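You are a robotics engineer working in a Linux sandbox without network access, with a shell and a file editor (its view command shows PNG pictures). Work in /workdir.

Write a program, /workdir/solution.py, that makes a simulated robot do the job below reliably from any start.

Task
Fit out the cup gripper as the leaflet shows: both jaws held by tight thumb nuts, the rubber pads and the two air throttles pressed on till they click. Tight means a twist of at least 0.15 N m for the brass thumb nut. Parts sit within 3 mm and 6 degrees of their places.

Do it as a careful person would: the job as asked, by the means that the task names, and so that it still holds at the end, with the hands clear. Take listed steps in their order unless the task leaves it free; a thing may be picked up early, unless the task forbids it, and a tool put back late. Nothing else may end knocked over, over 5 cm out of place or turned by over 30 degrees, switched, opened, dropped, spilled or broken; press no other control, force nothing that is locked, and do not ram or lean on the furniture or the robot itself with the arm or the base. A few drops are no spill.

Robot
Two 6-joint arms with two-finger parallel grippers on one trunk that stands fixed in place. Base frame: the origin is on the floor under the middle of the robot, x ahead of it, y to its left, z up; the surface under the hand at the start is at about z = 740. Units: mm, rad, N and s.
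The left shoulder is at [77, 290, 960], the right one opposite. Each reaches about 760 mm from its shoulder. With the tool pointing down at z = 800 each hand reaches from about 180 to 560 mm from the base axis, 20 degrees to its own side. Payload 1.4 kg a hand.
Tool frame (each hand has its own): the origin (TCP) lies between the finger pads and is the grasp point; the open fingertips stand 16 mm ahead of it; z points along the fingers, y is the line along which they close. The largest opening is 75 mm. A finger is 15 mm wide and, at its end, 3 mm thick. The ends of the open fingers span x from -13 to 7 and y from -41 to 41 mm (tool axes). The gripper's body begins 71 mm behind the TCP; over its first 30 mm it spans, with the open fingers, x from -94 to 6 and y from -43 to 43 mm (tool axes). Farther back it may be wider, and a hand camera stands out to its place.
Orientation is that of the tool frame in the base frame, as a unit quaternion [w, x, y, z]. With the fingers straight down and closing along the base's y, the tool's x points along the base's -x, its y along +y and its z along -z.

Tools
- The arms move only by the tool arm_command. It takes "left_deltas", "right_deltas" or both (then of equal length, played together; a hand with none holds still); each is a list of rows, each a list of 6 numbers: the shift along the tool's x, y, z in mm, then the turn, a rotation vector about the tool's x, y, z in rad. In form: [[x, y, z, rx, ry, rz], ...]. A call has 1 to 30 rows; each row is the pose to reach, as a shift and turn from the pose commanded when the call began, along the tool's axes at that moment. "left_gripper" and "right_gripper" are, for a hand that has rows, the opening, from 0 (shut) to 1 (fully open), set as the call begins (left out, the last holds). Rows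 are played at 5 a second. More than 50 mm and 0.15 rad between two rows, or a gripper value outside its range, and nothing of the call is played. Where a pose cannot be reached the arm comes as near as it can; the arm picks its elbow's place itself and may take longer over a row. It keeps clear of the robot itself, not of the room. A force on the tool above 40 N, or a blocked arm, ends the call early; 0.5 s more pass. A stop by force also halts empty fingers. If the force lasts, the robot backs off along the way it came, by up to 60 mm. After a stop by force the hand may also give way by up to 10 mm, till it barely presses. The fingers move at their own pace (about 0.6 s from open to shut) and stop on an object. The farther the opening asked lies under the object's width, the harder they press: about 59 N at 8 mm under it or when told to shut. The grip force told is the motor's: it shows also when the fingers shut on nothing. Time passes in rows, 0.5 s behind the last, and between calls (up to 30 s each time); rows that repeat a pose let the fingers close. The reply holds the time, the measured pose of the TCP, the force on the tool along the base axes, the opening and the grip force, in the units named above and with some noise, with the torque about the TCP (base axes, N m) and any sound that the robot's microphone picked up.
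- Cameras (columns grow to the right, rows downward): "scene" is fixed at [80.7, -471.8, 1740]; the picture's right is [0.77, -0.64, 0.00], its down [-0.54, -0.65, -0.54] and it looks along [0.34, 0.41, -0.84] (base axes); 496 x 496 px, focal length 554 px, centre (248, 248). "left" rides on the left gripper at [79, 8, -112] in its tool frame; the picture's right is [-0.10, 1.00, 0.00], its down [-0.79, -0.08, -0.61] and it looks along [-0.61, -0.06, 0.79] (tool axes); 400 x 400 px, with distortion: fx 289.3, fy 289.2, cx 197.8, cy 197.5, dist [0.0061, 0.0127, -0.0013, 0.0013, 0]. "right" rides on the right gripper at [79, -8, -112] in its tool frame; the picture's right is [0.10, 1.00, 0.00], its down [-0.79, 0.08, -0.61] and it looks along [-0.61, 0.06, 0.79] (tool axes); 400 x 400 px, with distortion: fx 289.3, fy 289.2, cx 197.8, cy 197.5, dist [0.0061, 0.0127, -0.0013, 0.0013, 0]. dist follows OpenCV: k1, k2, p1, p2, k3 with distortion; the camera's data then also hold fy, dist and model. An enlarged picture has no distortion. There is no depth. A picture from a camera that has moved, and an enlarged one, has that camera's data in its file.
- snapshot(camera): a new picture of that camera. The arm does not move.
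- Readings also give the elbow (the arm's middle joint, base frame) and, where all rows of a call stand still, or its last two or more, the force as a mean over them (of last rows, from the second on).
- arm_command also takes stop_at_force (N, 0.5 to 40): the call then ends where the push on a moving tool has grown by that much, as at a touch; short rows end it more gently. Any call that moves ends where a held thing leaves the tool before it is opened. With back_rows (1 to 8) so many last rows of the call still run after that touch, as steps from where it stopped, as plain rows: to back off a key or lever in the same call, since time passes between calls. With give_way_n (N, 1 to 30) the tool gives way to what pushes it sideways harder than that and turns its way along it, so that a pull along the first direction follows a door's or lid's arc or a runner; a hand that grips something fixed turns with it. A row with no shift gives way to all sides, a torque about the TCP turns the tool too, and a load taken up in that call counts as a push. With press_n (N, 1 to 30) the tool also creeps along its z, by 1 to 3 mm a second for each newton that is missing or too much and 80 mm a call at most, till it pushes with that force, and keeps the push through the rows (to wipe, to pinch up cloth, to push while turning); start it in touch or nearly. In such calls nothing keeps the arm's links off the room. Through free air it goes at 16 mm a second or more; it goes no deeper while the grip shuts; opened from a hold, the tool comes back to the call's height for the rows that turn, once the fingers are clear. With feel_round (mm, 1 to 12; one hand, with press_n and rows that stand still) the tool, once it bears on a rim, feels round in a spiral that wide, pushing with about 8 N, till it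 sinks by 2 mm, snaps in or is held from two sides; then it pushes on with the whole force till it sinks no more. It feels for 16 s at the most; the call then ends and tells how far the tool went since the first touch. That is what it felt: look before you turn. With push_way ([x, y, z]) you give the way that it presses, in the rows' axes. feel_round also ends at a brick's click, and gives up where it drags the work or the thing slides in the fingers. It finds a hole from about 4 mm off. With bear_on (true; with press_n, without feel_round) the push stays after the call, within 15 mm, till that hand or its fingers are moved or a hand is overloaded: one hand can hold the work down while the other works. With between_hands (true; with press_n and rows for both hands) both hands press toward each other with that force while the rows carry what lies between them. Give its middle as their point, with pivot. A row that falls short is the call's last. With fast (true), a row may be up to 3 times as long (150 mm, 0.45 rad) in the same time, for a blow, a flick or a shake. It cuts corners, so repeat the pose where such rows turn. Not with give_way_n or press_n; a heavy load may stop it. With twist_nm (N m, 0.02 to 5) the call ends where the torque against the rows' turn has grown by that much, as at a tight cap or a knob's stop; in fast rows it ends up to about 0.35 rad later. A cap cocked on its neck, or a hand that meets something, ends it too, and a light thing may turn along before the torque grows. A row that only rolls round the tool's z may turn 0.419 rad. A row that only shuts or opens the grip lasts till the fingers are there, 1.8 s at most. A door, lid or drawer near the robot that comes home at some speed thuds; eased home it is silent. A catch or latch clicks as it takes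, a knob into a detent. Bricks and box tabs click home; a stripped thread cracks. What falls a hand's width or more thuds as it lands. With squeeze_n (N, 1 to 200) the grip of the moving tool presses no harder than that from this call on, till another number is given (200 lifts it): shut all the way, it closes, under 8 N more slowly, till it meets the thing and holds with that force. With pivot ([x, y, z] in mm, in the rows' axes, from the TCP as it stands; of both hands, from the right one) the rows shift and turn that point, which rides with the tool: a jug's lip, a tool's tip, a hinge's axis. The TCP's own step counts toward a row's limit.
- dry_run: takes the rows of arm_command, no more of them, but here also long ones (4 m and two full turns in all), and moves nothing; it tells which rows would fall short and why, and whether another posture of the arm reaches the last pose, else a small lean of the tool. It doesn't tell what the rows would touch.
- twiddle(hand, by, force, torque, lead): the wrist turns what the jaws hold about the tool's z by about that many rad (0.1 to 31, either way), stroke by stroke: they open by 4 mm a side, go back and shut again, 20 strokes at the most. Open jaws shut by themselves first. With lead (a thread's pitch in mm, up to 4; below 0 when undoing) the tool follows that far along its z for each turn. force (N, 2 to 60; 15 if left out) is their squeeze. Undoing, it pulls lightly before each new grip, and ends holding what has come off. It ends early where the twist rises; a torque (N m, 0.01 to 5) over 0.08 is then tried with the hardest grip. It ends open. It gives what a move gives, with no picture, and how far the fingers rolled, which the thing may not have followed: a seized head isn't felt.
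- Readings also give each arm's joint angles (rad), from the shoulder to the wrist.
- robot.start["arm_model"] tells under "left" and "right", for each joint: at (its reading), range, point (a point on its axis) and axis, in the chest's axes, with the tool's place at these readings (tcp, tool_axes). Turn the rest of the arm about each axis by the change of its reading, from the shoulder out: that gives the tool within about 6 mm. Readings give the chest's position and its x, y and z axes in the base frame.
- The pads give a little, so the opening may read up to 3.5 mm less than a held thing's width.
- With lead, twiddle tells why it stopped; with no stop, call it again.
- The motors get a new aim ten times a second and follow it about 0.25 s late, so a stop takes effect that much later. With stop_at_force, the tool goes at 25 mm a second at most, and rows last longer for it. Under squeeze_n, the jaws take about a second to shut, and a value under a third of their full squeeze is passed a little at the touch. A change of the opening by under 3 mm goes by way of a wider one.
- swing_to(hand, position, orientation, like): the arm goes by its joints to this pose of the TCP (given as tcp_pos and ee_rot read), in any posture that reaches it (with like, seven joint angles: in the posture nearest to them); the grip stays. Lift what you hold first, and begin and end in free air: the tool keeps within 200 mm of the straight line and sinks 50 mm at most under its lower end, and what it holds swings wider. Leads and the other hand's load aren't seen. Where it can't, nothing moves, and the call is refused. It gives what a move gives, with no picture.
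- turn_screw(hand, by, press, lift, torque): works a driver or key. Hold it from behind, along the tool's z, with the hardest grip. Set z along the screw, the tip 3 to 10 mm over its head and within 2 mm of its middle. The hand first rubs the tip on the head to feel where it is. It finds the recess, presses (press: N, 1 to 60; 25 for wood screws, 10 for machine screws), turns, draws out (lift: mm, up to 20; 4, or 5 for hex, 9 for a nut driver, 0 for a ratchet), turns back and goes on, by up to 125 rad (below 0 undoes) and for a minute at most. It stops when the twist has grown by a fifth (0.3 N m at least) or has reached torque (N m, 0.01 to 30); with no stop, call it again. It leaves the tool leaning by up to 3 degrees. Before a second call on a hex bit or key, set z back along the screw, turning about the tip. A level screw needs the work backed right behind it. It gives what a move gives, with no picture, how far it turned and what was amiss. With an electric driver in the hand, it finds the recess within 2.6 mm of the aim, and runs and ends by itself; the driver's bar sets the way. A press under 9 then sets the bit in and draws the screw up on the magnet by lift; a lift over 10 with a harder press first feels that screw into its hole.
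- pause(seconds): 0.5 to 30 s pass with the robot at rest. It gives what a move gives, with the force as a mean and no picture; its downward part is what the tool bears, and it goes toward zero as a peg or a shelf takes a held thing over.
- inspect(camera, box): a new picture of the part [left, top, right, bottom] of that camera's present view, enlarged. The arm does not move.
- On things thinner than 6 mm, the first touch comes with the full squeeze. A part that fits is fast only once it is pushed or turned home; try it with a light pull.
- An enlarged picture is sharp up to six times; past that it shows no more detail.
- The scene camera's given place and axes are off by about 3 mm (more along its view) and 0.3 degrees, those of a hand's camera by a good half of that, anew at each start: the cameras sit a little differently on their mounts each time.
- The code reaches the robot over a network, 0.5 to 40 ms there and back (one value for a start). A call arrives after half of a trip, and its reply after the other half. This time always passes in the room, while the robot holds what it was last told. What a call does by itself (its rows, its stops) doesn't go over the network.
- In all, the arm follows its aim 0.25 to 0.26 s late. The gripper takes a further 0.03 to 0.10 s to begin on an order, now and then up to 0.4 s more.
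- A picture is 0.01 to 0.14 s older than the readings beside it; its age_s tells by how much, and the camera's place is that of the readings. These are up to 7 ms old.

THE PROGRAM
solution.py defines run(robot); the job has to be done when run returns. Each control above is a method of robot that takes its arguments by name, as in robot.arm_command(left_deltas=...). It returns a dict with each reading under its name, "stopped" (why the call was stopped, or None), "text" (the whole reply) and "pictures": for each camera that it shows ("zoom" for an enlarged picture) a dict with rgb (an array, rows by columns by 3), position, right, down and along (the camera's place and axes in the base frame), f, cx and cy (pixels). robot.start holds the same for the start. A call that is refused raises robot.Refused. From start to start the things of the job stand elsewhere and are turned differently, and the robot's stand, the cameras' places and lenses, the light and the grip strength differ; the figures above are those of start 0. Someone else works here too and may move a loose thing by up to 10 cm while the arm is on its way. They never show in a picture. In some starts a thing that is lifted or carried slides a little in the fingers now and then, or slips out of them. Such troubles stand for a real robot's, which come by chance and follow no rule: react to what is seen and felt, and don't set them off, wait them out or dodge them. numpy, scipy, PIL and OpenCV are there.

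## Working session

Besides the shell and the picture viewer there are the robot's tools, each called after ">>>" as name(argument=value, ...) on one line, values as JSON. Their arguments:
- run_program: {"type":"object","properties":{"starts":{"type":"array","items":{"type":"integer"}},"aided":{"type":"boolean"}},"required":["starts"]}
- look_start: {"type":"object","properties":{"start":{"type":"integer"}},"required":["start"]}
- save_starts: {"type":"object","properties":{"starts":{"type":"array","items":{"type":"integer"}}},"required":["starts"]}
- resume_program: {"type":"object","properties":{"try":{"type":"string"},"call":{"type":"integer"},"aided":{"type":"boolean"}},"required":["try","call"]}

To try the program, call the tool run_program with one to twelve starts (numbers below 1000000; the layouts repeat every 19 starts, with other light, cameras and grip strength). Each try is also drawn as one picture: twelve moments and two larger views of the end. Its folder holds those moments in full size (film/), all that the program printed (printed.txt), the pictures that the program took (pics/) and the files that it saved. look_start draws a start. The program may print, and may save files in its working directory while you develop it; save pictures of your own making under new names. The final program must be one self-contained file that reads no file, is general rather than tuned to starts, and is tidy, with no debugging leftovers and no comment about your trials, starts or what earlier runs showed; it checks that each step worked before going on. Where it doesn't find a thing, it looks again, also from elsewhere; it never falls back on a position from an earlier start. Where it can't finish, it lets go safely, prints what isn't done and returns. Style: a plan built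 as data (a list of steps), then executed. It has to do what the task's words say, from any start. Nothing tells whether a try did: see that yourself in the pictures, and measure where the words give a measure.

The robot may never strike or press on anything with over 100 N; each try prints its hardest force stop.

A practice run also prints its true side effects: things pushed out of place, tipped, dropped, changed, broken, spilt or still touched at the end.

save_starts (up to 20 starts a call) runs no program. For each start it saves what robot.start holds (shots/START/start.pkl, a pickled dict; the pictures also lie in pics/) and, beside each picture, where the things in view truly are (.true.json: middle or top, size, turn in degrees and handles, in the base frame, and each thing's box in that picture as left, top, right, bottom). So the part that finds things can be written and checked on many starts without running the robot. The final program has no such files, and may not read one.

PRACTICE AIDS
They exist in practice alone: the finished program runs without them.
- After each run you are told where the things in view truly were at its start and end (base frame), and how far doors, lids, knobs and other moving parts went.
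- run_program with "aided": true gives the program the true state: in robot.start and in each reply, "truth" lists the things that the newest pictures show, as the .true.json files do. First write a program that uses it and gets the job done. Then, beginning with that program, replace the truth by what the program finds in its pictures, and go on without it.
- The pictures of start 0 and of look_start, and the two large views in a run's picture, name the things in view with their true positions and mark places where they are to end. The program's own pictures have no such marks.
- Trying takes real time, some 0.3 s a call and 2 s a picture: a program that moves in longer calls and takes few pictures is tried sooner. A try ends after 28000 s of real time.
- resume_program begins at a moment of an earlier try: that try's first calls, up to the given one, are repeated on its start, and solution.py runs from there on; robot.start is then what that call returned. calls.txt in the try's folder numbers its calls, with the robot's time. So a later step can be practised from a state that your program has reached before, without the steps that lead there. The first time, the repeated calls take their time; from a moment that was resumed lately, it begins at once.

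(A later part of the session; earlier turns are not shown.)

```bash
cd /workdir && ls && wc -l src/* && cat src/a_geometry.py src/b_models.py
```

```text
build.sh
dev
pics
runs
shots
solution.py
src
start0
  241 src/a_geometry.py
  125 src/b_models.py
  263 src/c_vision.py
  253 src/d_arm.py
  348 src/e_bench.py
  415 src/f_skills.py
   53 src/g_plan.py
 1698 total
"""Fits out the cup gripper: two jaws, two thumb nuts, four rubber pads, two air throttles.

Everything is found with the hand cameras, by matching the outlines of solid models to the
pictures. The fixture doubles as the target on which the arms' joint readings are corrected.
The job is the list PLAN at the end of this file; each step is checked before the next begins.
Poses are 4 x 4 matrices; units are mm, rad and N.
"""
import contextlib
import copy
import itertools
from collections import namedtuple

import cv2
import numpy as np
from numpy.linalg import inv, norm
from scipy.ndimage import gaussian_filter1d
from scipy.optimize import least_squares
from scipy.spatial import ConvexHull
from scipy.spatial.transform import Rotation

TABLE = 740.0
X, Y, Z = range(3)
UP = np.array([0.0, 0.0, 1.0])


class Setback(Exception):
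    """An action did not go as planned; the step may be tried again."""


class DeadEnd(Setback):
    """A setback that trying again is not likely to get round."""


# ---------------------------------------------------------------- poses

def unit(v):
    return v / (norm(v, axis=-1, keepdims=True) + 1e-12)


def dot(a, b):
    return (a * b).sum(-1)


def shift(x=0.0, y=0.0, z=0.0):
    offset = np.stack(np.broadcast_arrays(x, y, z), -1)
    pose = np.tile(np.eye(4), offset.shape[:-1] + (1, 1))
    pose[..., :3, 3] = offset
    return pose


def turn(axis, angle):
    pose = np.tile(np.eye(4), np.shape(angle) + (1, 1))
    i, j = (axis + 1) % 3, (axis + 2) % 3
    pose[..., i, i] = pose[..., j, j] = np.cos(angle)
    pose[..., j, i], pose[..., i, j] = np.sin(angle), -np.sin(angle)
    return pose


def make_pose(position, rotation):
    pose = shift(*position)
    pose[:3, :3] = rotation.as_matrix()
    return pose


def from_row(row):
    """The pose of a shift and a rotation vector."""
    return make_pose(row[:3], Rotation.from_rotvec(row[3:]))


def to_row(pose):
    return np.concatenate([pose[..., :3, 3], Rotation.from_matrix(pose[..., :3, :3]).as_rotvec()], -1)


def apply(pose, points):
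    return np.asarray(points, float) @ pose[:3, :3].T + pose[:3, 3]


def heading(pose):
    return np.arctan2(pose[1, 0], pose[0, 0])


def lean(pose):
    """The angle between a pose's z axis and the upright."""
    return np.arccos(np.clip(pose[2, 2], -1, 1))


# ---------------------------------------------------------------- solids

def silhouette(points, tangent, face, other_face, bevel, eye):
    """Outline points of rounded edges, their outward normals, and which of them show as outline."""
    sight = unit(points - eye)
    normal = unit(np.cross(tangent, sight))
    normal *= np.sign(dot(normal, face + other_face))[:, None]
    return points + bevel * normal, normal, dot(face, sight) * dot(other_face, sight) < 0


class Prism:
    """A convex solid between two polygons. Without a colour it only hides and blocks.

    `marks` tells how many outline points the edges get: of the top, the sides and the foot.
    """

    def __init__(self, top, foot, colour=None, marks=(8, 4, 8), bevel=0.0):
        top, foot = np.array(top, float), np.array(foot, float)
        self.colour, self.bevel, self.corners = colour, bevel, np.vstack([top, foot])
        self.planes = np.unique(ConvexHull(self.corners).equations.round(6), axis=0)
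        face = unit(np.cross(np.roll(top, -1, 0) - top, foot - top))
        face *= np.sign(dot(top - self.corners.mean(0), face))[:, None]
        before, up = np.roll(face, 1, 0), np.tile(UP, (len(top), 1))
        inward = -bevel * (face + before) / (1 + dot(face, before))[:, None]
        top, foot = top + inward - bevel * up, foot + inward + bevel * up
        counts = np.concatenate([np.broadcast_to(m, len(top)) for m in marks])
        edge = np.repeat(np.arange(len(counts)), counts)
        along = np.concatenate([(np.arange(n) + 0.5) / max(n, 1) for n in counts])
        start = np.vstack([top, foot, foot])[edge]
        end = np.vstack([np.roll(top, -1, 0), top, np.roll(foot, -1, 0)])[edge]
        self.edges = (start + (end - start) * along[:, None], unit(end - start),
                      np.vstack([face] * 3)[edge], np.vstack([up, before, -up])[edge])

    def outline(self, eye):
        return silhouette(*self.edges, self.bevel, eye)

    def hides(self, eye, points, slack):
        rate = (points - eye) @ self.planes[:, :3].T + 1e-9
        cut = -(self.planes[:, :3] @ eye + self.planes[:, 3] + slack) / rate
        return np.where(rate < 0, cut, 0).max(1).clip(0) < np.where(rate > 0, cut, 1).min(1).clip(None, 1)

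    def distance(self, points):
        return (points @ self.planes[:, :3].T + self.planes[:, 3]).max(1)


def slab(polygon, z0, z1, *args, **kwargs):
    return Prism([(*p, z1) for p in polygon], [(*p, z0) for p in polygon], *args, **kwargs)


def box(x0, x1, y0, y1, *args, **kwargs):
    return slab([(x0, y0), (x1, y0), (x1, y1), (x0, y1)], *args, **kwargs)


class Drum:
    """An upright cylinder. `shows` names its outlines: top, sides, foot, or a whole
    circle that shows from above (ring) or from below (bore)."""

    def __init__(self, x, y, radius, z0, z1, colour=None, shows='top sides', marks=16, bevel=0.0):
        self.axis, self.radius, self.z0, self.z1 = np.array([x, y], float), radius, z0, z1
        self.colour, self.shows, self.bevel = colour, shows, bevel
        angle = (np.arange(marks) + 0.5) * 2 * np.pi / marks
        self.spokes = np.c_[np.cos(angle), np.sin(angle), np.zeros(marks)]
        self.corners = np.vstack([(x, y, z) + radius * self.spokes[::marks // 8] for z in (z0, z1)])

    def outline(self, eye):
        ring, tangent = (self.radius - self.bevel) * self.spokes, np.cross(UP, self.spokes)
        low, high = np.r_[self.axis, self.z0 + self.bevel], np.r_[self.axis, self.z1 - self.bevel]
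        found = []
        if self.shows in ('ring', 'bore'):
            found.append(silhouette(high + ring, tangent, self.spokes, self.spokes, 0, eye)[:2]
                         + (np.full(len(ring), self.shows == 'ring' or unit(eye)[Z] < -0.15),))
        if 'top' in self.shows:
            found.append(silhouette(high + ring, tangent, self.spokes, UP, self.bevel, eye))
        if 'foot' in self.shows:
            found.append(silhouette(low + ring, tangent, self.spokes, -UP, self.bevel, eye))
        if 'sides' in self.shows:
            dx, dy = eye[:2] - self.axis
            count = len(ring) // 4
            line = low + (high - low) * ((np.arange(count) + 0.5) / count)[:, None]
            for side in (1, -1):
                angle = np.arctan2(dy, dx) + side * np.arccos(min(1, self.radius / np.hypot(dx, dy)))
                normal = np.tile([np.cos(angle), np.sin(angle), 0], (count, 1))
                found.append((line + self.radius * normal, normal, np.full(count, np.hypot(dx, dy) > self.radius)))
        return [np.concatenate(column) for column in zip(*found)]

    def hides(self, eye, points, slack):
        if self.z1 - self.z0 <= 2 * slack:
            return np.zeros(len(points), bool)
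        ray, start = points - eye + 1e-9, eye[:2] - self.axis
        a, b = dot(ray[:, :2], ray[:, :2]), ray[:, :2] @ start
        root = np.sqrt(np.maximum(b * b - a * (start @ start - (self.radius - slack) ** 2), 0))
        cuts = np.sort([(z - eye[2]) / ray[:, 2] for z in (self.z0 + slack, self.z1 - slack)], 0)
        return np.maximum((-b - root) / a, cuts[0]).clip(0) < np.minimum((root - b) / a, cuts[1]).clip(None, 1)

    def distance(self, points):
        return np.maximum(norm(points[:, :2] - self.axis, axis=1) - self.radius,
                          np.maximum(points[:, 2] - self.z1, self.z0 - points[:, 2]))


class Thing:
    """Solids at a pose in the room."""

    def __init__(self, solids, pose, kind=None):
        self.solids, self.pose, self.kind = solids, pose, kind
        self.corners = np.vstack([solid.corners for solid in solids])
        self.middle = (self.corners.min(0) + self.corners.max(0)) / 2
        self.radius = norm(self.corners - self.middle, axis=1).max()

    @property
    def centre(self):
        return apply(self.pose, self.middle)

    @property
    def points(self):
        return apply(self.pose, self.corners)

    @property
    def height(self):
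        return np.ptp(self.points[:, Z])

    def outline(self, eye):
        """Outline points that show against the rest of the thing, their normals and colours."""
        eye = apply(inv(self.pose), eye)
        found = []
        for index, solid in enumerate(self.solids):
            if solid.colour:
                points, normals, shows = solid.outline(eye)
                found.append((points[shows], normals[shows], np.full(shows.sum(), index)))
        points, normals, owner = (np.concatenate(column) for column in zip(*found))
        colours = np.array([solid.colour or '' for solid in self.solids])[owner]
        beyond, free = 2 * (points + 0.8 * normals) - eye, np.ones(len(points), bool)
        for index, solid in enumerate(self.solids):
            alike = (colours == solid.colour) & (colours != 'any')
            free &= ~solid.hides(eye, np.where(alike[:, None], beyond, points), 0.6) | (owner == index)
        return apply(self.pose, points[free]), normals[free] @ self.pose[:3, :3].T, colours[free]

    def hides(self, eye, points, slack=0.0):
        hidden = norm(np.cross(unit(points - eye), self.centre - eye), axis=1) < self.radius - slack
        if hidden.any():
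            back = inv(self.pose)
            eye, points = apply(back, eye), apply(back, points[hidden])
            hidden[hidden] = np.any([solid.hides(eye, points, slack) for solid in self.solids], 0)
        return hidden

    def distance(self, points, enough=40.0):
        """How far points (in an array of any shape) are from the thing, told up to `enough`."""
        result = np.full(points.shape[:-1], enough)
        low, high = self.points.min(0) - enough, self.points.max(0) + enough
        near = ((points > low) & (points < high)).all(-1)
        if near.any():
            local = apply(inv(self.pose), points[near])
            result[near] = np.min([solid.distance(local) for solid in self.solids], 0).clip(None, enough)
        return result


# ---------------------------------------------------------------- the kit

# The fixture's frame: the middle of its plate, on the table, x toward the air ports.
SLIDER_Y, SLIDER_TOP, BODY_TOP = 33.0, 65.9, 58.1
STUD_X, STUD_TOP = 25.7, 87.1
PORT_X, PORT_SEAT, PORT_TOP = 77.7, 62.0, 72.7
# A jaw's frame: the foot of its stud hole, x toward its root.
JAW_HEIGHT, PIN_TOP = 13.8, 30.4
PINS = ((-63.85, 9.7), (-115.1, 6.3))
ARC_X, ARC_Y = -86.85, -33.0


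def fixture_solids():
    solids = [box(-106.9, 106.9, -84.7, 84.7, 0, 7.75, 'blue', (20, 0, 20), 1.0),
              box(-80.1, -64.5, -61.7, 61.7, 7.75, SLIDER_TOP, 'any', (12, 4, 0), 1.0),
              box(-2.45, 95.7, -60.1, 60.1, 7.75, BODY_TOP, 'any', (15, 4, 0), 3.0),
              box(-2.55, -2.45, -34.5, 34.5, 36.1, 51.7, 'dark', (12, 4, 12))]
    for y, colour in ((SLIDER_Y, 'blue'), (-SLIDER_Y, 'red')):
        solids += [box(0.7, 39.5, y - 14.8, y + 14.8, BODY_TOP, SLIDER_TOP, 'dark', bevel=0.6),
                   Drum(STUD_X, y, 2.87, SLIDER_TOP, STUD_TOP, 'any', bevel=1.2),
                   Drum(STUD_X - 17.1, y, 2.7, SLIDER_TOP, 72.8, 'any', 'sides', 8, 1.2),
                   Drum(PORT_X, y, 14.8, BODY_TOP + 0.1, BODY_TOP + 0.1, colour, 'ring', 32),
                   Drum(PORT_X, y, 8.0, BODY_TOP, PORT_SEAT),
                   Drum(PORT_X, y, 3.74, PORT_SEAT, PORT_TOP, 'any', bevel=1.0)]
    return solids


def jaw_solids(side):
    """A jaw whose arc bulges toward +y (side 1) or -y (side -1)."""
    def piece(polygon, rim, upright):
        return slab(np.multiply(polygon, (1, side)), 0, JAW_HEIGHT, 'dark', (rim, upright, rim), 0.3)

    def arc(radius, angle):
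        return ARC_X + radius * np.sin(angle), ARC_Y + radius * np.cos(angle)

    solids = [piece([(-24, -11.9), (12, -11.9), (12, 11.9), (-24, 11.9), (-24, -5.75)],
                    (10, 8, 10, 0, 2), (4, 4, 4, 0, 0)),
              piece([(-50, -5.75), (-24, -5.75), (-24, 11.9), (-52, 11.9)], (8, 0, 8, 0), 0)]
    angles = np.linspace(-0.902, 0.902, 13)
    for a, b in zip(angles, angles[1:]):
        tip = 4 * (a == angles[0])
        solids.append(piece([arc(40.4, a), arc(40.4, b), arc(56.55, b), arc(56.55, a)],
                            (2, 0, 2, tip), (tip, 0, 0, tip)))
    solids += [Drum(x, side * y, 4.05, JAW_HEIGHT, PIN_TOP, 'any', bevel=2.25) for x, y in PINS]
    return solids + [Drum(x, 0, radius, z, z, 'any', shows) for x, radius in ((0, 3.45), (-17.1, 3.0))
                     for z, shows in ((JAW_HEIGHT, 'ring'), (0, 'bore'))]


def throttle_solids(colour):
    return [Drum(0, 0, 8.8, 0, 11, colour, 'sides foot', 48),
            Drum(0, 0, 8.8, 10, 19.15, colour, 'top sides', 40, 0.4),
            Drum(0, 0, 7.0, 19.15, 26.05, 'any', bevel=0.8),
            Drum(0, 0, 2.5, 26.05, 29.8),
            Drum(0, 0, 5.0, 29.8, 35.1, 'any', marks=24, bevel=0.8)]


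NUT_SOLIDS = [Drum(0, 0, 8.0, 0, 3.36, 'brass', 'foot', 48),
              Drum(0, 0, 10.93, 4.5, 13, 'brass', 'sides', 72),
              Drum(0, 0, 10.6, 3.36, 4.5, 'brass', 'foot', 48),
              Drum(0, 0, 10.6, 13, 14, 'any', 'ring', 56),
              Drum(0, 0, 3.3, 14, 14, 'any', 'ring', 24),
              Drum(0, 0, 8.0, 0, 0, 'any', 'bore', 32),
              Drum(0, 0, 3.9, 0, 0, 'any', 'bore', 24)]
PAD_SOLIDS = [Drum(0, 0, 9.89, 0, 14, 'orange', 'sides foot', 48, 0.4),
              Drum(0, 0, 9.89, 10, 25.7, 'orange', 'top sides', 48, 2.4),
              Drum(0, 0, 4.35, 0.55, 0.55, 'any', 'bore', 40)]

# A part is gripped across `width` at `grip_x`, with the fingertips `grip_z` above its foot.
# Its foot meets its pin at `entry` above its seat, and a light push takes it below `rest`.
Kind = namedtuple('Kind', 'name colour solids round width grip_x grip_z entry rest')
LEFT_JAW = Kind('left jaw', 'dark', jaw_solids(1), False, 23.8, -11, 3.5, STUD_TOP - SLIDER_TOP, 1.8)
RIGHT_JAW = LEFT_JAW._replace(name='right jaw', solids=jaw_solids(-1))
NUT = Kind('thumb nut', 'brass', NUT_SOLIDS, True, 21.4, 0, 3.5, STUD_TOP - SLIDER_TOP - JAW_HEIGHT, 7.6)
PAD = Kind('rubber pad', 'orange', PAD_SOLIDS, True, 19.8, 0, 7.0, PIN_TOP - JAW_HEIGHT, 5.0)
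BLUE_THROTTLE = Kind('blue throttle', 'blue', throttle_solids('blue'), True, 17.6, 0, 9.5, PORT_TOP - PORT_SEAT, 5.0)
RED_THROTTLE = BLUE_THROTTLE._replace(name='red throttle', colour='red', solids=throttle_solids('red'))
KINDS = (LEFT_JAW, RIGHT_JAW, NUT, PAD, BLUE_THROTTLE, RED_THROTTLE)


def handles(kind):
    """Wherever the fingers can close on a part: a frame whose y lies across it, and the width there."""
    flat = turn(X, np.pi / 2)
    if kind.round:
        height = max(solid.z1 for solid in kind.solids)
        across = shift(z=kind.grip_z + 5) @ turn(Z, np.arange(0, 2 * np.pi, np.pi / 18))
        along = shift(z=height / 2) @ turn(X, [0, np.pi]) @ flat
        return [(frame, kind.width) for frame in across] + [(frame, height) for frame in along]
    side = 1 if kind is LEFT_JAW else -1
    bars = [(shift(kind.grip_x), kind.width), (shift(-37, 3.1 * side), 17.6)]
    bars += [(shift(ARC_X, ARC_Y * side) @ turn(Z, -angle * side) @ shift(y=48.5 * side), 16.1)
             for angle in (-0.06, -0.7, -0.4, 0.3, 0.6)]
    bars = [(frame @ shift(z=JAW_HEIGHT / 2), width) for frame, width in bars]
    bars += [(frame @ flat, JAW_HEIGHT) for frame, _ in bars[:3]]
    return [(frame @ turn(Z, flip), width) for frame, width in bars for flip in (0, np.pi)]


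# Sections of a finger in the tool frame: z, x of its back, y of its inner and outer faces.
FINGER = np.array([(13.2, -6.0, -0.2, 2.5), (0.2, -18.1, 0.1, 4.8), (-13.8, -30.6, 0.85, 7.3),
                   (-32.8, -47.3, 1.9, 15.1), (-53, -95, 2.0, 24), (-71, -95, 2.0, 24)])
FINGER_FRONT = 6.6


def hand_solids(opening):
    solids = [box(-94, 9, -62, 62, -100, -64)]
    for side in (1, -1):
        sections = [[(x, side * (opening / 2 + y), z) for x, y in
                     ((back, inner), (FINGER_FRONT, inner), (FINGER_FRONT, outer), (back, outer))]
                    for z, back, inner, outer in FINGER]
        solids += [Prism(sections[i], sections[i + 1], 'dark' if i < 3 else None, (4 * (i == 0), 10, 0))
                   for i in range(len(FINGER) - 1)]
    return solids


def hand_points(opening):
    """Points on the fingers, the gripper's body, the camera and its rod."""
    points = list(itertools.product((-94, -44, 7), (-45, -15, 15, 45), (-70,)))
    cube = list(itertools.product((-12, 0, 12), (-20, -7, 7, 20), (-12, 12)))
    points += [*apply(shift(87, 0, -123) @ turn(Y, -0.66), cube), *((x, 0, -118) for x in (30, 45, 60))]
    for z in np.linspace(-53, 13, 9):
        back, outer = (np.interp(z, FINGER[::-1, 0], FINGER[::-1, column]) for column in (1, 3))
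        across = [side * (opening / 2 + y) for side in (1, -1) for y in (0, outer)]
        points += itertools.product(np.linspace(back, FINGER_FRONT, 3), across, (z,))
    return np.array(points)
```

```bash
cd /workdir && cat src/d_arm.py
```

```text
# ---------------------------------------------------------------- an arm

DOWN = turn(Y, np.pi)
PINCH = shift(0.5, 0, 9.5)                  # the middle of the fingertips' faces, in the tool frame
UPPER_ARM, FOREARM, FOREARM_BEND = 264.0, np.hypot(245, 60), np.arctan2(60, 245)
LINKS = (shift(20), shift(z=UPPER_ARM) @ turn(Y, -np.pi / 2), shift(245, 0, 60), shift(74), np.eye(4),
         shift(166.3, 0, -44) @ turn(Y, np.pi / 2))
JOINT_AXES = (Z, Y, Y, Y, Z, X)
LOWEST = np.array([-1.9, -1.4, 0.50, -1.50, -1.50, -2.03])
HIGHEST = np.array([1.9, 1.95, 2.85, 1.50, 1.50, 2.03])
RESERVE = np.array([0.3, 0.2, 0.12, 0.05, 0.08, 0.08])      # plans keep this far from the joints' ends
STIFFNESS = np.array([80e3, 80e3, 80e3, 10e3, 10e3, 10e3])  # N mm per rad
SHAKE = np.array([0.004, 0.012, -0.012, 0.012, 0.005, 0.005])
FADING = np.outer([1, -0.83, 0.67, -0.54, 0.42, -0.33, 0.25, -0.17, 0], SHAKE)
CRUISE = TABLE + 150                        # the fingertips travel at this height or above it
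FULL_OPENING = 75.0


def stance(x, y, z, yaw, tilt):
    """The hand with its fingertips at a point, leaning by `tilt` so that it points along `yaw`."""
    return shift(x, y, z) @ turn(Z, yaw) @ turn(Y, -tilt) @ DOWN @ inv(PINCH)


class Arm:
    """One arm with its gripper and camera. Poses given to it and by it are true ones."""

    def __init__(self, robot, side):
        self.robot, self.side, self.reply = robot, side, robot.start
        self.sign = 1 if side == 'left' else -1
        self.base = np.round(robot.start['chest position']) + (60, 300 * self.sign, 0)
        self.aim = self.reading             # what the robot was last told, in terms of its readings
        self.adrift = True                  # whether the robot's own aim may differ from that
        self.offsets = np.zeros(6)          # true joint angles less their readings
        self.skew = np.eye(4)               # the error that is left near the present work
        self.snags = []                     # the joint angles at which it has been stopped
        self.opening = FULL_OPENING
        self.clicked = False                # whether the part last handled was heard to click on
        self.held = None                    # the part in the hand, with its pose in the tool frame
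        self.span = 0.0                     # how wide that part is between the fingers
        picture = robot.start['pictures'][side]
        axes = Rotation.from_matrix(np.transpose([picture[key] for key in ('right', 'down', 'along')]))
        self.mount = inv(self.reading) @ make_pose(picture['position'], axes)
        self.mount_known = False
        self.lens = picture

    def read(self, name):
        return np.array(self.reply[f'{self.side}_{name}'])

    @property
    def reading(self):
        return make_pose(self.read('tcp_pos'), Rotation.from_quat(np.roll(self.read('ee_rot'), -1)))

    @property
    def pose(self):
        return self.true(self.reading)

    @property
    def hand(self):
        return Thing(hand_solids(max(self.read('width'), self.span + 1 if self.held else 0)), self.pose)

    @property
    def empty(self):
        return self.read('width') < 4

    @property
    def load(self):
        """The part in the hand, with its pose in the room."""
        return Thing(self.held.solids, self.pose @ self.held.pose, self.held.kind)

    def listen(self, reply):
        sounds = str(reply.get('heard', ''))
        if sounds: note('HEARD', sounds)  #DBG
        if 'snap' in sounds or 'pop' in sounds:
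            self.clicked = sounds.rfind('snap') > sounds.rfind('pop')

    # kinematics

    def frames(self, angles):
        """The frame of each joint, and last that of the tool."""
        frames = [shift(*self.base)]
        for axis, angle, link in zip(JOINT_AXES, np.moveaxis(angles, -1, 0), LINKS):
            frames.append(frames[-1] @ turn(axis, angle) @ link)
        return frames

    def solve(self, pose):
        """Joint angles for poses. Beyond the arm's reach the elbow's angle is out of its range."""
        wrist = shift(*-self.base) @ pose @ inv(LINKS[-1])
        swing = np.arctan2(wrist[..., Y, 3], wrist[..., X, 3])
        wrist = turn(Z, -swing) @ wrist
        pitch = np.arctan2(-wrist[..., Z, X], wrist[..., X, X])
        out, high = wrist[..., X, 3] - 20 - 74 * np.cos(pitch), wrist[..., Z, 3] + 74 * np.sin(pitch)
        cosine = (out ** 2 + high ** 2 - UPPER_ARM ** 2 - FOREARM ** 2) / (2 * UPPER_ARM * FOREARM)
        bend = np.arccos(np.clip(cosine, -1, np.cos(LOWEST[2] - FOREARM_BEND)))
        shoulder = np.arctan2(out, high) - np.arctan2(FOREARM * np.sin(bend), UPPER_ARM + FOREARM * np.cos(bend))
        elbow = bend + FOREARM_BEND
        return np.stack([swing, shoulder, elbow - (cosine - np.cos(bend)), pitch - shoulder - elbow + np.pi / 2,
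                         np.arcsin(np.clip(wrist[..., Y, X], -1, 1)),
                         np.arctan2(-wrist[..., Y, Z], wrist[..., Y, Y])], -1)

    def true(self, reading):
        return self.skew @ self.frames(self.solve(reading) + self.offsets)[-1]

    def angles(self, pose):
        """The joint readings at which the hand truly is at a pose."""
        return self.solve(inv(self.skew) @ pose) - self.offsets

    def room(self, pose):
        """How far each joint is from the end of what plans may use of it."""
        angles = self.angles(pose)
        return np.minimum(angles - LOWEST, HIGHEST - angles) - RESERVE

    def reaches(self, pose):
        return (self.room(pose) > -RESERVE).all()

    def strain(self, pose):
        """How awkward poses are for the arm; 100 and more where it does not get there."""
        room, angles = self.room(pose), self.angles(pose)
        short = -room.min(-1)
        cost = np.exp(-room.clip(0) / 0.15) @ (1, 1, 4, 1, 1, 1) + 0.3 * (angles[..., 4:] ** 2).sum(-1)
        cost += sum(10 * np.exp(-(norm(angles - snag, axis=-1) / 0.3) ** 2) for snag in self.snags)
        return cost + np.where(short > 0, 100 + 100 * short, 0)

    def raised(self, pose, height):
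        """A pose lifted, and drawn toward the shoulder as far as the arm's length asks."""
        inward = unit((self.base - pose[:3, 3])[:2])
        poses = shift(*np.outer(inward, np.arange(0, 150, 3)), height) @ pose
        return poses[np.argmax(self.room(poses)[:, 2] > -0.03)]

    def backed(self, pose, height):
        """A pose drawn off what is between the fingers: upward, or along them where one is over the other."""
        bank = pose[Z, Y]
        way = height * unit(UP - bank * pose[:3, Y] - 2 * abs(bank) * pose[:3, Z])
        return self.raised(shift(*way[:2]) @ pose, way[Z])

    def pressing(self, pose, force):
        """The joint aims at which the soft arm, held at a pose, presses with a force."""
        angles = self.angles(pose)
        frames = self.frames(angles)
        tip = (frames[-1] @ PINCH)[:3, 3]
        levers = [np.cross(frame[:3, axis], tip - frame[:3, 3]) for frame, axis in zip(frames, JOINT_AXES)]
        return angles + np.dot(levers, force) / STIFFNESS

    def route(self, poses):
        """Joint angles, closely spaced, along arcs about the shoulder from the aim through poses."""
        marks = []
        for pose in (self.true(self.aim), *poses):
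            x, y, z = (pose @ PINCH)[:3, 3] - self.base
            swing = np.arctan2(y, x)
            attitude = Rotation.from_matrix((turn(Z, -swing) @ pose @ DOWN)[:3, :3])
            marks.append([swing, np.hypot(x, y), z, *attitude.as_euler('ZYX')])
        dense = np.vstack([np.linspace(a, b, 60) for a, b in zip(marks, marks[1:])])
        dense = gaussian_filter1d(np.pad(dense, ((20, 20), (0, 0)), 'edge'), 5, 0, mode='nearest')
        swing, out, z, yaw, pitch, bank = dense.T
        return self.angles(shift(*self.base) @ turn(Z, swing) @ shift(out, 0, z) @ turn(Z, yaw)
                           @ turn(Y, pitch) @ turn(X, bank) @ DOWN @ inv(PINCH)).clip(LOWEST, HIGHEST)

    def lengths(self, angles):
        """The steps between joint aims, in rows."""
        poses = self.frames(angles)[-1]
        steps = to_row(inv(poses[:-1]) @ poses[1:])
        return np.maximum(norm(steps[:, :3], axis=1) / 42, norm(steps[:, 3:], axis=1) / 0.135)

    def paced(self, angles, pace):
        """Picks rows from a dense route so that the arm starts and stops gently."""
        effort = np.maximum(self.lengths(angles), np.abs(np.diff(angles[:, :4], axis=0)).max(1) / 0.12) / pace
        done = np.r_[0, np.cumsum(effort + 1e-9)]
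        count = int(np.ceil(done[-1] + min(2.0, 1.5 * done[-1])))
        speed = np.minimum(np.minimum(np.arange(count), np.arange(count)[::-1]) + 0.5, 2)
        marks = done[-1] * np.cumsum(speed) / speed.sum()
        return np.column_stack([np.interp(marks, done, column) for column in angles.T])

    # motion

    def play(self, angles, settle=False, wait=False, **options):
        """Sends rows of joint aims to the robot. To settle, a fading shake at the end frees sticking joints."""
        angles = np.vstack([self.solve(self.aim), angles, angles[-1] + FADING[:len(FADING) * settle],
                            *[angles[-1]] * wait]).clip(LOWEST, HIGHEST)
        pieces = 1 + self.lengths(angles) // (3 if options.get('fast') else 1.05)
        poses = self.frames(np.vstack([np.linspace(a, b, int(count) + 1)[1:]
                                       for a, b, count in zip(angles, angles[1:], pieces)]))[-1]
        for first in range(0, len(poses), 30):
            chunk = poses[first:first + 30]
            self.reply = self.robot.arm_command(**options, **{
                f'{self.side}_deltas': to_row(inv(self.aim) @ chunk).tolist(),
                f'{self.side}_gripper': self.opening / FULL_OPENING})
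            self.aim = chunk[-1]
            self.listen(self.reply)
            trouble = self.reply['stopped'] or next((key for key in self.reply if 'out of reach' in key), None)
            if trouble:
                note('trouble', trouble, self.reply.get(trouble), self.read('force'), self.read('joint angles'))  #DBG
                self.aim, self.adrift = self.reading, True
                if 'left the tool' not in trouble:
                    self.snags.append(self.solve(self.aim))
                raise Setback(trouble)

    def move(self, *poses, pace=1.0, **options):
        self.play(self.paced(self.route(poses), pace), **options)

    def aloft(self, pose):
        level = (pose @ PINCH)[Z, 3]
        if self.held:
            level = min(level, apply(pose, self.held.points)[:, Z].min() + 20)
        return self.raised(pose, max(0.0, CRUISE - level))

    def travel(self, pose, **options):
        """Moves to a pose by way of the free air above the work."""
        if self.adrift:
            self.move(self.aloft(self.pose))
            turned = np.roll(Rotation.from_matrix(self.aim[:3, :3]).as_quat(), 1)
            self.reply = self.robot.swing_to(hand=self.side, position=self.aim[:3, 3].tolist(),
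                                             orientation=turned.tolist(), like=self.read('joint angles').tolist())
            self.adrift = False
        self.skew = np.eye(4)
        self.move(self.aloft(self.true(self.aim)), self.aloft(pose), pose, **options)

    def grip(self, opening):
        self.opening = opening
        self.rest()

    def rest(self):
        self.play([self.solve(self.aim)])

    def park(self):
        aside = stance(290, 440 * self.sign, TABLE + 210, 0.55 * self.sign, 0.1)
        if norm((self.pose - aside)[:3, 3]) > 30:
            self.travel(aside)

    # camera

    def look(self, points=None, margin=0.0):
        """Takes a picture; with points, one that is enlarged to hold them and a margin round them."""
        lens = View(self.lens, self.pose @ self.mount)
        half, middle = lens.size / 2, np.full(2, lens.size / 2)
        if points is not None:
            pixels = lens.pixels(points).clip(0, lens.size)
            extra = margin * lens.focal / norm(points.mean(0) - lens.eye)
            half = np.clip(np.ptp(pixels, axis=0).max() / 2 + extra, lens.size / 12, half)
            middle = np.clip((pixels.min(0) + pixels.max(0)) / 2, half, lens.size - half)
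        reply = self.robot.inspect(camera=self.side, box=np.r_[middle - half, middle + half].tolist())
        self.listen(reply)
        return View(reply['pictures']['zoom'], self.pose @ self.mount)

    def find_fingers(self):
        """Learns how the camera sits on the hand from how the fingers show in its picture."""
        if self.mount_known:
            return
        found = match([self.look()], [self.hand], [], (3, 3, 3, 0.004, 0.004, 0.004), 6)
        note('fingers', self.side, found.quality, to_row(inv(self.pose) @ found.motion @ self.pose))  #DBG
        if found.quality > 0.6:
            self.mount = inv(self.pose) @ inv(found.motion) @ self.pose @ self.mount
            self.mount_known = True
```

```bash
cd /workdir && cat src/e_bench.py
```

```text
# ---------------------------------------------------------------- knowing where things are

SIGHT = np.array([-0.39, 0, 0.92])          # in the tool frame: where the fingers leave the camera's view free
FIXTURE_VIEWS = ((400, 0.45, 0.0), (290, 0.25, 0.45), (330, 0.6, -0.45),      # distance, tilt, yaw
                 (340, 0.3, 0.0), (370, 0.55, 0.4), (300, 0.3, -0.3))
FIXTURE_SEARCH = ((590, 30), (590, 160), (590, -130), (470, 0), (700, 0))
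FIXTURE_LOOKOUTS = ((-30, 60, -0.6), (-30, -60, 0.6), (90, 110, 0.0), (90, -110, 0.0))
LOOKOUTS = ((330, 90), (560, 300), (400, 400), (520, 480), (680, 280), (470, 170), (270, 260), (680, 130))


class Bench:
    """Both arms, and what is known of the things on the table."""

    def __init__(self, robot, plan):
        self.plan = plan
        self.arms = [Arm(robot, 'left'), Arm(robot, 'right')]
        self.fixture = None
        self.fitted = {}                    # the parts on the fixture, by the names of their steps
        self.fast = []                      # those of them that can no longer shift
        self.loose = []                     # the parts that lie about
        self.stranded = []                  # those of them that no hand got at
        self.last_seen = {}                 # where a part of each kind last went missing
        self.sightings = []                 # arm, joint readings, and its hand's pose in the fixture's frame

    @property
    def built(self):
        return [self.fixture, *self.fitted.values()] if self.fixture else []

    @property
    def missing(self):
        """The kinds of which more parts are still to be fitted than are known to be at hand."""
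        needed = [step.kind for step in self.plan if step.name not in self.fitted]
        return [kind for kind in KINDS if needed.count(kind) > len(self.at_hand(kind))]

    def at_hand(self, kind):
        return [part for part in self.loose if part.kind is kind and part not in self.stranded]

    def use(self, arm):
        """Gets the other arm out of the way."""
        self.arms[arm is self.arms[0]].park()

    def look_from_above(self, arm, point, wish):
        """Aims the camera at a point from about the wished distance, tilt and yaw."""
        self.use(arm)
        choices = np.array(list(itertools.product(np.arange(250, 560, 25), np.arange(-0.2, 0.85, 0.1),
                                                  np.arange(-0.9, 1, 0.15))))
        distance, tilt, yaw = choices.T
        yaw = yaw + np.arctan2(point[Y] - arm.base[Y], point[X] - arm.base[X])
        target = arm.mount[:3, 3] + distance[:, None] * SIGHT
        poses = shift(*point) @ turn(Z, yaw) @ turn(Y, -tilt) @ DOWN @ shift(*-target.T)
        cost = arm.strain(poses) + (((choices - wish) / (60, 0.25, 0.3)) ** 2).sum(1)
        cost += 100 * ((poses @ PINCH)[:, Z, 3] < CRUISE)
        arm.opening = FULL_OPENING
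        arm.travel(poses[cost.argmin()], wait=True)

    def look_over(self, point, distance=300, yaw=0.0):
        """Aims the nearer arm's camera at a point of the table; returns that arm."""
        arm = self.arms[int(point[Y] < 0)]
        self.look_from_above(arm, (*point[:2], TABLE), (distance, 0.2, yaw))
        return arm

    def survey(self):
        """Finds the fixture, corrects both arms' readings on it, and finds the parts."""
        for (x, y), arm in itertools.product(FIXTURE_SEARCH, self.arms[::-1]):
            if self.fixture is None:
                self.look_from_above(arm, (x, y, TABLE + 30), FIXTURE_VIEWS[0])
                self.fixture = self.spot_fixture(arm)
        if self.fixture is None:
            raise Setback('the cup gripper was not found')
        for arm in self.arms[::-1]:
            wishes = list(FIXTURE_VIEWS)
            while sum(sighting[0] is arm for sighting in self.sightings) < 3:
                if not wishes:
                    raise Setback(f'the {arm.side} camera does not make out the cup gripper')
                self.look_from_above(arm, self.fixture.centre, wishes.pop(0))
                if seen := self.spot_fixture(arm):
                    self.sightings.append((arm, arm.solve(arm.reading), inv(seen.pose) @ arm.pose))
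                    self.calibrate()
            self.scan(arm, untouched=True)
            for x, y in LOOKOUTS[:3]:
                self.scan(self.look_over((x, y * arm.sign), 400), untouched=True)
        for (x, y), sign in itertools.product(LOOKOUTS[3:], (1, -1)):
            if self.missing:
                self.scan(self.look_over((x, y * sign), 400), untouched=True)

    def spot_fixture(self, arm):
        """Finds the fixture in a picture, starting from what may be its blue or its red port mark."""
        arm.find_fingers()
        view, hand, solids = arm.look(), arm.hand, fixture_solids()
        marks = [(view.on_level(pixels, TABLE + BODY_TOP).mean(0), SLIDER_Y if colour == 'blue' else -SLIDER_Y)
                 for colour, pixels, _ in view.patches([hand]) if colour in ('red', 'blue') and 55 < len(pixels) < 900]
        poses = [self.fixture.pose] if self.fixture else []
        poses += [shift(*mark) @ turn(Z, yaw) @ shift(-PORT_X, -y, -BODY_TOP)
                  for yaw in (0, 0.4, -0.4) for mark, y in marks if on_bench(mark)]
        options = [Thing(solids, pose) for pose in poses]
        return best_match([view], options, [hand], 16, 0.78, (20, 20, 20, 0.06, 0.06, 0.15), 200, insist=True)

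    def calibrate(self):
        """Fits the joints' offsets and the fixture's place to all sightings so far."""
        def misses(values):
            self.arms[0].offsets, self.arms[1].offsets = values[:6], values[6:12]
            self.fixture.pose = shift(*values[12:14], TABLE) @ turn(Z, values[14])
            errors = [to_row(inv(arm.frames(angles + arm.offsets)[-1]) @ self.fixture.pose @ hand)
                      for arm, angles, hand in self.sightings]
            return np.r_[np.ravel(errors / np.repeat([0.8, 0.003], 3)), values[:12] / 0.025]

        before = self.fixture.pose
        first = np.r_[np.zeros(12), before[:2, 3], heading(before)]
        misses(least_squares(misses, first, loss='soft_l1', f_scale=2, x_scale='jac').x)
        for part in self.loose:
            part.pose = self.fixture.pose @ inv(before) @ part.pose
        note('calib', self.arms[0].offsets * 1e3, self.arms[1].offsets * 1e3, to_row(self.fixture.pose), np.abs(misses(np.r_[self.arms[0].offsets, self.arms[1].offsets, self.fixture.pose[:2, 3], heading(self.fixture.pose)])[:-12].reshape(-1, 6)).max(0))  #DBG

    def scan(self, arm, untouched=False):
        """Brings the list of loose parts up to date for what the camera shows."""
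        view, screens = arm.look(), [arm.hand, *self.built]
        patches = list(view.patches(screens, [kind.colour for kind in self.missing if not untouched]))
        for part in list(self.loose):
            if view.shows(part.points, screens, 15).all() and not any(
                    view.covered(patch, [part]).sum() > 12 for patch in patches):
                note('gone', part.kind.name, part.centre)  #DBG
                self.forget(part)
        for patch in patches:
            patch = patch._replace(pixels=patch.pixels[~view.covered(patch, self.loose)])
            fallen = not untouched and any(kind.colour == patch.colour for kind in self.missing)
            if len(patch.pixels) > 12 and (part := self.recognise(arm, view, patch, fallen)):
                self.loose = [part] + [other for other in self.loose if other.kind is not part.kind
                                       or norm(other.centre - part.centre) > 0.8 * part.radius]
                note('found', part.kind.name, part.centre, heading(part.pose), 'lean', lean(part.pose)); obs(arm, part)  #DBG

    def recognise(self, arm, view, patch, fallen):
        """The part that shows as a patch, if there is one."""
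        screens, levels = [arm.hand, *self.built], [TABLE]
        if fallen and self.fixture.distance(view.on_level(patch.pixels, TABLE + SLIDER_TOP)).min() < 15:
            levels.append(TABLE + BODY_TOP)
        options = [option for kind in KINDS if kind.colour == patch.colour
                   for level in levels for option in guesses(kind, view, patch, level, fallen)]
        if not best_match([view], options, screens, 8, 0.45):
            return None
        closer = arm.look(np.vstack([option.points for option in options[:2]]), 15)
        part = contest([closer], options, screens, *((0.6, 30) if options[0].kind.round else (0.76, 90)))
        if part is None or not on_bench(part.centre):
            return None
        gap = min(part.points[:, Z].min() - TABLE, *(thing.distance(part.points).min() for thing in self.built))
        if abs(gap) >= 14: note('implausible', part.kind.name, part.centre, gap)  #DBG
        return part if abs(gap) < 14 else None

    def forget(self, part):
        """Takes a part off the list, noting where it was."""
        self.loose = [other for other in self.loose if other is not part]
        self.last_seen[part.kind.name] = part.centre

    def locate(self, arm, part, margin, quality):
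        """Measures a loose part anew; False if it is no longer there."""
        screens = [arm.hand, *self.built, *(other for other in self.loose if other is not part)]
        view = arm.look(part.points, margin)
        seen = best_match([view], [Thing(part.solids, part.pose)], screens, 7, quality, insist=True)
        part.pose = (seen or part).pose
        return seen is not None

    def find(self, kind):
        """Returns a loose part of that kind that has just been seen where it was seen before."""
        hint = self.last_seen.get(kind.name, self.fixture.centre)[:2]
        lookouts = [(hint, 350), *(((x, y * sign), 400) for x, y in LOOKOUTS for sign in (1, -1))]
        lookouts += [(apply(self.fixture.pose, (x, y, 0))[:2], 300, yaw) for x, y, yaw in FIXTURE_LOOKOUTS]
        lookouts.sort(key=lambda lookout: norm(hint - lookout[0]))
        for _ in range(len(lookouts) + 6):
            if known := self.at_hand(kind):
                part = min(known, key=lambda part: norm(part.centre - self.fixture.centre))
                arm = self.look_over(part.centre)
                if not self.locate(arm, part, 20, 0.6):
                    self.forget(part)
                self.scan(arm)
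                if part in self.loose:
                    return part
            elif lookouts:
                self.scan(self.look_over(*lookouts.pop(0)))
            else:
                self.stranded = []
        raise DeadEnd(f'no {kind.name} was found')


# ---------------------------------------------------------------- choosing grips

# One carry: the hand's pose in the part's frame, the part's width there, and its poses at both ends.
Leg = namedtuple('Leg', 'cost arm grip width start end final')
TILTS = np.r_[-0.1:0.65:0.1, 0.66:1.01:0.0425]
SPINS = np.arange(-np.pi, np.pi, np.pi / 18)
RELAY_SPOTS = list(itertools.product(range(290, 471, 45), range(-200, 201, 50)))
RELAY_COST = 3.0
PLAY = 18.0                                 # how much wider than a part the fingers open
STAND = Thing([box(-200, 180, -290, 290, 0, 960)], np.eye(4))   # the robot keeps its hands out of this
SIGHT_LINE = np.linspace((10, 0, -2), (70, 0, -98), 15)     # from a held part to the camera


def grips(kind):
    """The poses of the hand in a part's frame in which it can fit that part."""
    heights = kind.grip_z + 6.5 * (np.cos(TILTS) + np.abs(np.sin(TILTS)))
    return np.vstack([stance(kind.grip_x, 0, heights, yaw, TILTS) for yaw in ((0,) if kind.round else (0, np.pi))])


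def clearance(points):
    """The room that points of the hand need, as their places are less sure far from the fingertips."""
    return np.clip(0.04 * (8 - points[:, Z]), 0, 6)


def nearness(slack):
    return np.where(slack < 0, 100 - slack, 4 * np.exp(-np.abs(slack) / 5))


def crowding(poses, opening, things):
    """How much things are in the way of the hand and its camera in each pose; 100 and more at a touch."""
    local = hand_points(opening)
    points = np.vstack([local, SIGHT_LINE]) @ poses[:, :3, :3].transpose(0, 2, 1) + poses[:, None, :3, 3]
    cost = np.zeros(len(poses))
    for distance in (points[..., Z] - TABLE + 3, *(thing.distance(points) for thing in (STAND, *things))):
        of_hand, of_sight = np.split(distance, [len(local)], 1)
        cost += nearness((of_hand - clearance(local)).min(1)) + 4 * (of_sight.min(1) < 1)
    return cost


def effort(arm, hands, width, things):
    """The cost of having the hand in poses, open round that width; 100 and more where it cannot be."""
    cost = arm.strain(hands) + 20 * (1 + hands[..., Z, Z]) ** 2
    within = cost < 100
    cost[within] += crowding(hands[within], width + PLAY, things)
    return cost


def handling(arm, kind, poses, things):
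    """For each of a part's poses and each grip: the cost, and the part's pose as best spun for it."""
    spun = poses[:, None] @ turn(Z, SPINS if kind.round else np.zeros(1))
    cost = effort(arm, spun[:, :, None] @ grips(kind), kind.width, things)
    return cost.min(1), np.take_along_axis(spun, cost.argmin(1)[..., None, None], 1)


def swing_range(arm, kind, seat, grip, things):
    """The widest run of spins in which an arm can hold a round part on its seat with that grip."""
    hands = seat @ turn(Z, SPINS) @ grip
    free = (arm.strain(hands) + crowding(hands, kind.width + PLAY, things) < 100) & (arm.room(hands)[:, 2] > 0.1)
    runs = [SPINS[list(run)] for ok, run in itertools.groupby(range(len(free)), free.__getitem__) if ok]
    return max(runs, key=len, default=SPINS[:1])


def free_spots(part, things, yaws=SPINS[::3]):
    """Poses on the table between the arms in which a part stands clear of other things."""
    spots = np.vstack([shift(x, y, TABLE) @ turn(Z, yaws) @ shift(*-part.middle[:2]) for x, y in RELAY_SPOTS])
    corners = np.array([apply(spot, part.corners) for spot in spots])
    return spots[np.all([thing.distance(corners).min(1) > 25 for thing in things], 0)]


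def tipped(part, up):
    """The pose, on a spot, of a part that is tipped so that a direction in its frame points up."""
    tip = Rotation.from_rotvec(unit(np.cross(up, UP) + 1e-6) * np.arccos(np.clip(up[Z], -1, 1)))
    return make_pose((*part.middle[:2], ((part.middle - part.corners) @ up).max()), tip) @ shift(*-part.middle)


def cheapest(legs, kind):
    leg = min(legs, key=lambda leg: leg.cost, default=None)
    if leg is None or leg.cost >= 100:
        raise DeadEnd(f'no hand gets at the {kind.name}')
    note('leg', kind.name, np.array([l.cost for l in legs[:4]]), leg.cost, leg.arm.side, 'tilt', np.arccos(-leg.grip[2, 2]), 'at', (leg.grip @ PINCH)[:3, 3], leg.width, 'from', leg.start[:3, 3], heading(leg.start), lean(leg.start), 'to', leg.end[:3, 3], heading(leg.end), lean(leg.end), leg.final)  #DBG
    return leg


def plan_hold(bench, kind, pose, things):
    """The best hold on a part that stays where it is."""
    legs = []
    for arm in bench.arms:
        (costs,), (spun,) = handling(arm, kind, pose[None], things)
        best = costs.argmin()
        legs.append(Leg(costs[best], arm, grips(kind)[best], kind.width, spun[best], spun[best], True))
    return cheapest(legs, kind)


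def righting_legs(arm, part, things, spots, onward):
    """Carries that take a part by any handle and put it on a spot, as nearly upright as can be."""
    step = np.pi / 30
    ups = (turn(Y, step * np.arange(-10, 8))[:, None] @ turn(X, step * np.arange(-10, 11)) @ DOWN)[..., Z, :3]
    ups, options = ups.reshape(-1, 3), []   # the upright, in the tool frame, in which the hand may let go
    for handle, width in handles(part.kind):
        holds = handle @ turn(Y, step * np.arange(60)) @ inv(PINCH)
        costs = effort(arm, part.pose @ holds, width, [*things, part]) + 0.04 * norm(handle[:3, 3] - part.middle)
        points = hand_points(width + PLAY)
        floor = (ups @ points.T - clearance(points)).min(1)
        for grip, cost in zip(holds[costs < 100], costs[costs < 100]):
            up = ups @ grip[:3, :3].T
            foot = (up @ part.corners.T).min(1)
            cost += 25 * np.arccos(up[:, Z].clip(-1, 1)) + 0.15 * (up @ part.middle - foot)
            total = cost + nearness(up @ grip[:3, 3] + floor - foot + 2) + 20 * (1 + ups[:, Z]) ** 2
            best = total.argmin()
            options.append((total[best], cost[best], grip, width, up[best]))
    for _, cost, grip, width, up in sorted(options, key=lambda option: option[0])[:25]:
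        ends = spots @ tipped(part, up)
        total = effort(arm, ends @ grip, width, things) + onward
        if total.min() < 100:
            yield Leg((cost + total.min()) / 3, arm, grip, width, part.pose, ends[total.argmin()], False)


def plan_leg(bench, part, seat):
    """The next carry toward a seat: straight there, or to a spot on the table for a new grip."""
    kind, things = part.kind, bench.built + [other for other in bench.loose if other is not part]
    part.pose = shift(z=max(0.0, TABLE - part.points[:, Z].min())) @ part.pose
    picks = {arm: handling(arm, kind, part.pose[None], things) for arm in bench.arms}
    places = {arm: handling(arm, kind, seat[None], things) for arm in bench.arms}
    for arm, (index, grip) in itertools.product(bench.arms, enumerate(grips(kind)) if kind is NUT else ()):
        spins = swing_range(arm, kind, seat, grip, things)
        places[arm][0][0, index] += 3 / (np.ptp(spins) + 0.01)
        places[arm][1][0, index] = seat @ turn(Z, spins[-1])

    def best(arm, cost, ends, final):
        total = picks[arm][0] + cost
        end, grip = np.unravel_index(total.argmin(), total.shape)
        return Leg(total.min(), arm, grips(kind)[grip], kind.width, picks[arm][1][0, grip], ends[end, grip], final)

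    legs = [best(arm, *places[arm], True) for arm in bench.arms]
    ideal = sum(min(cost.min() for cost, _ in table.values()) for table in (picks, places))
    if min(leg.cost for leg in legs) > min(ideal + RELAY_COST, 100):
        spots = free_spots(part, things, np.zeros(1) if kind.round else SPINS[::3])
        stops = {arm: handling(arm, kind, spots, things) for arm in bench.arms}
        onward = np.min([(stops[arm][0] + places[arm][0]).min(1) for arm in bench.arms], 0)
        onward = RELAY_COST + np.minimum(onward, 40 + onward / 20)
        legs += [best(arm, stops[arm][0] + onward[:, None], stops[arm][1], False) for arm in bench.arms]
        if min(leg.cost for leg in legs) >= 100:
            spots, onward = (free_spots(part, things), 0) if kind.round else (spots, onward)
            legs = [leg for arm in bench.arms for leg in righting_legs(arm, part, things, spots, onward)]
    if all(leg.cost >= 100 for leg in legs):
        bench.stranded.append(part)
    return cheapest(legs, kind)


# How a nut is turned: the hand's pose in its frame, and its spins in the course of a stroke.
Stroke = namedtuple('Stroke', 'arm seat grip start middle end')


def plan_stroke(bench, seat):
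    """The longest stroke that a hand can give a nut without leaning too far."""
    options = []
    for arm, (tilt, grip) in itertools.product(bench.arms, zip(TILTS[:-2], grips(NUT))):
        spins = swing_range(arm, NUT, seat, grip, bench.built)
        stroke = Stroke(arm, seat, grip, spins[-1], spins.mean(), spins[0])
        options.append((np.ptp(spins) - 2 * max(tilt, 0.65), stroke))
    stroke = max(options, key=lambda option: option[0])[1]
    if stroke.start - stroke.end < 0.3:
        raise Setback('no hand can turn the thumb nut')
    return stroke
```

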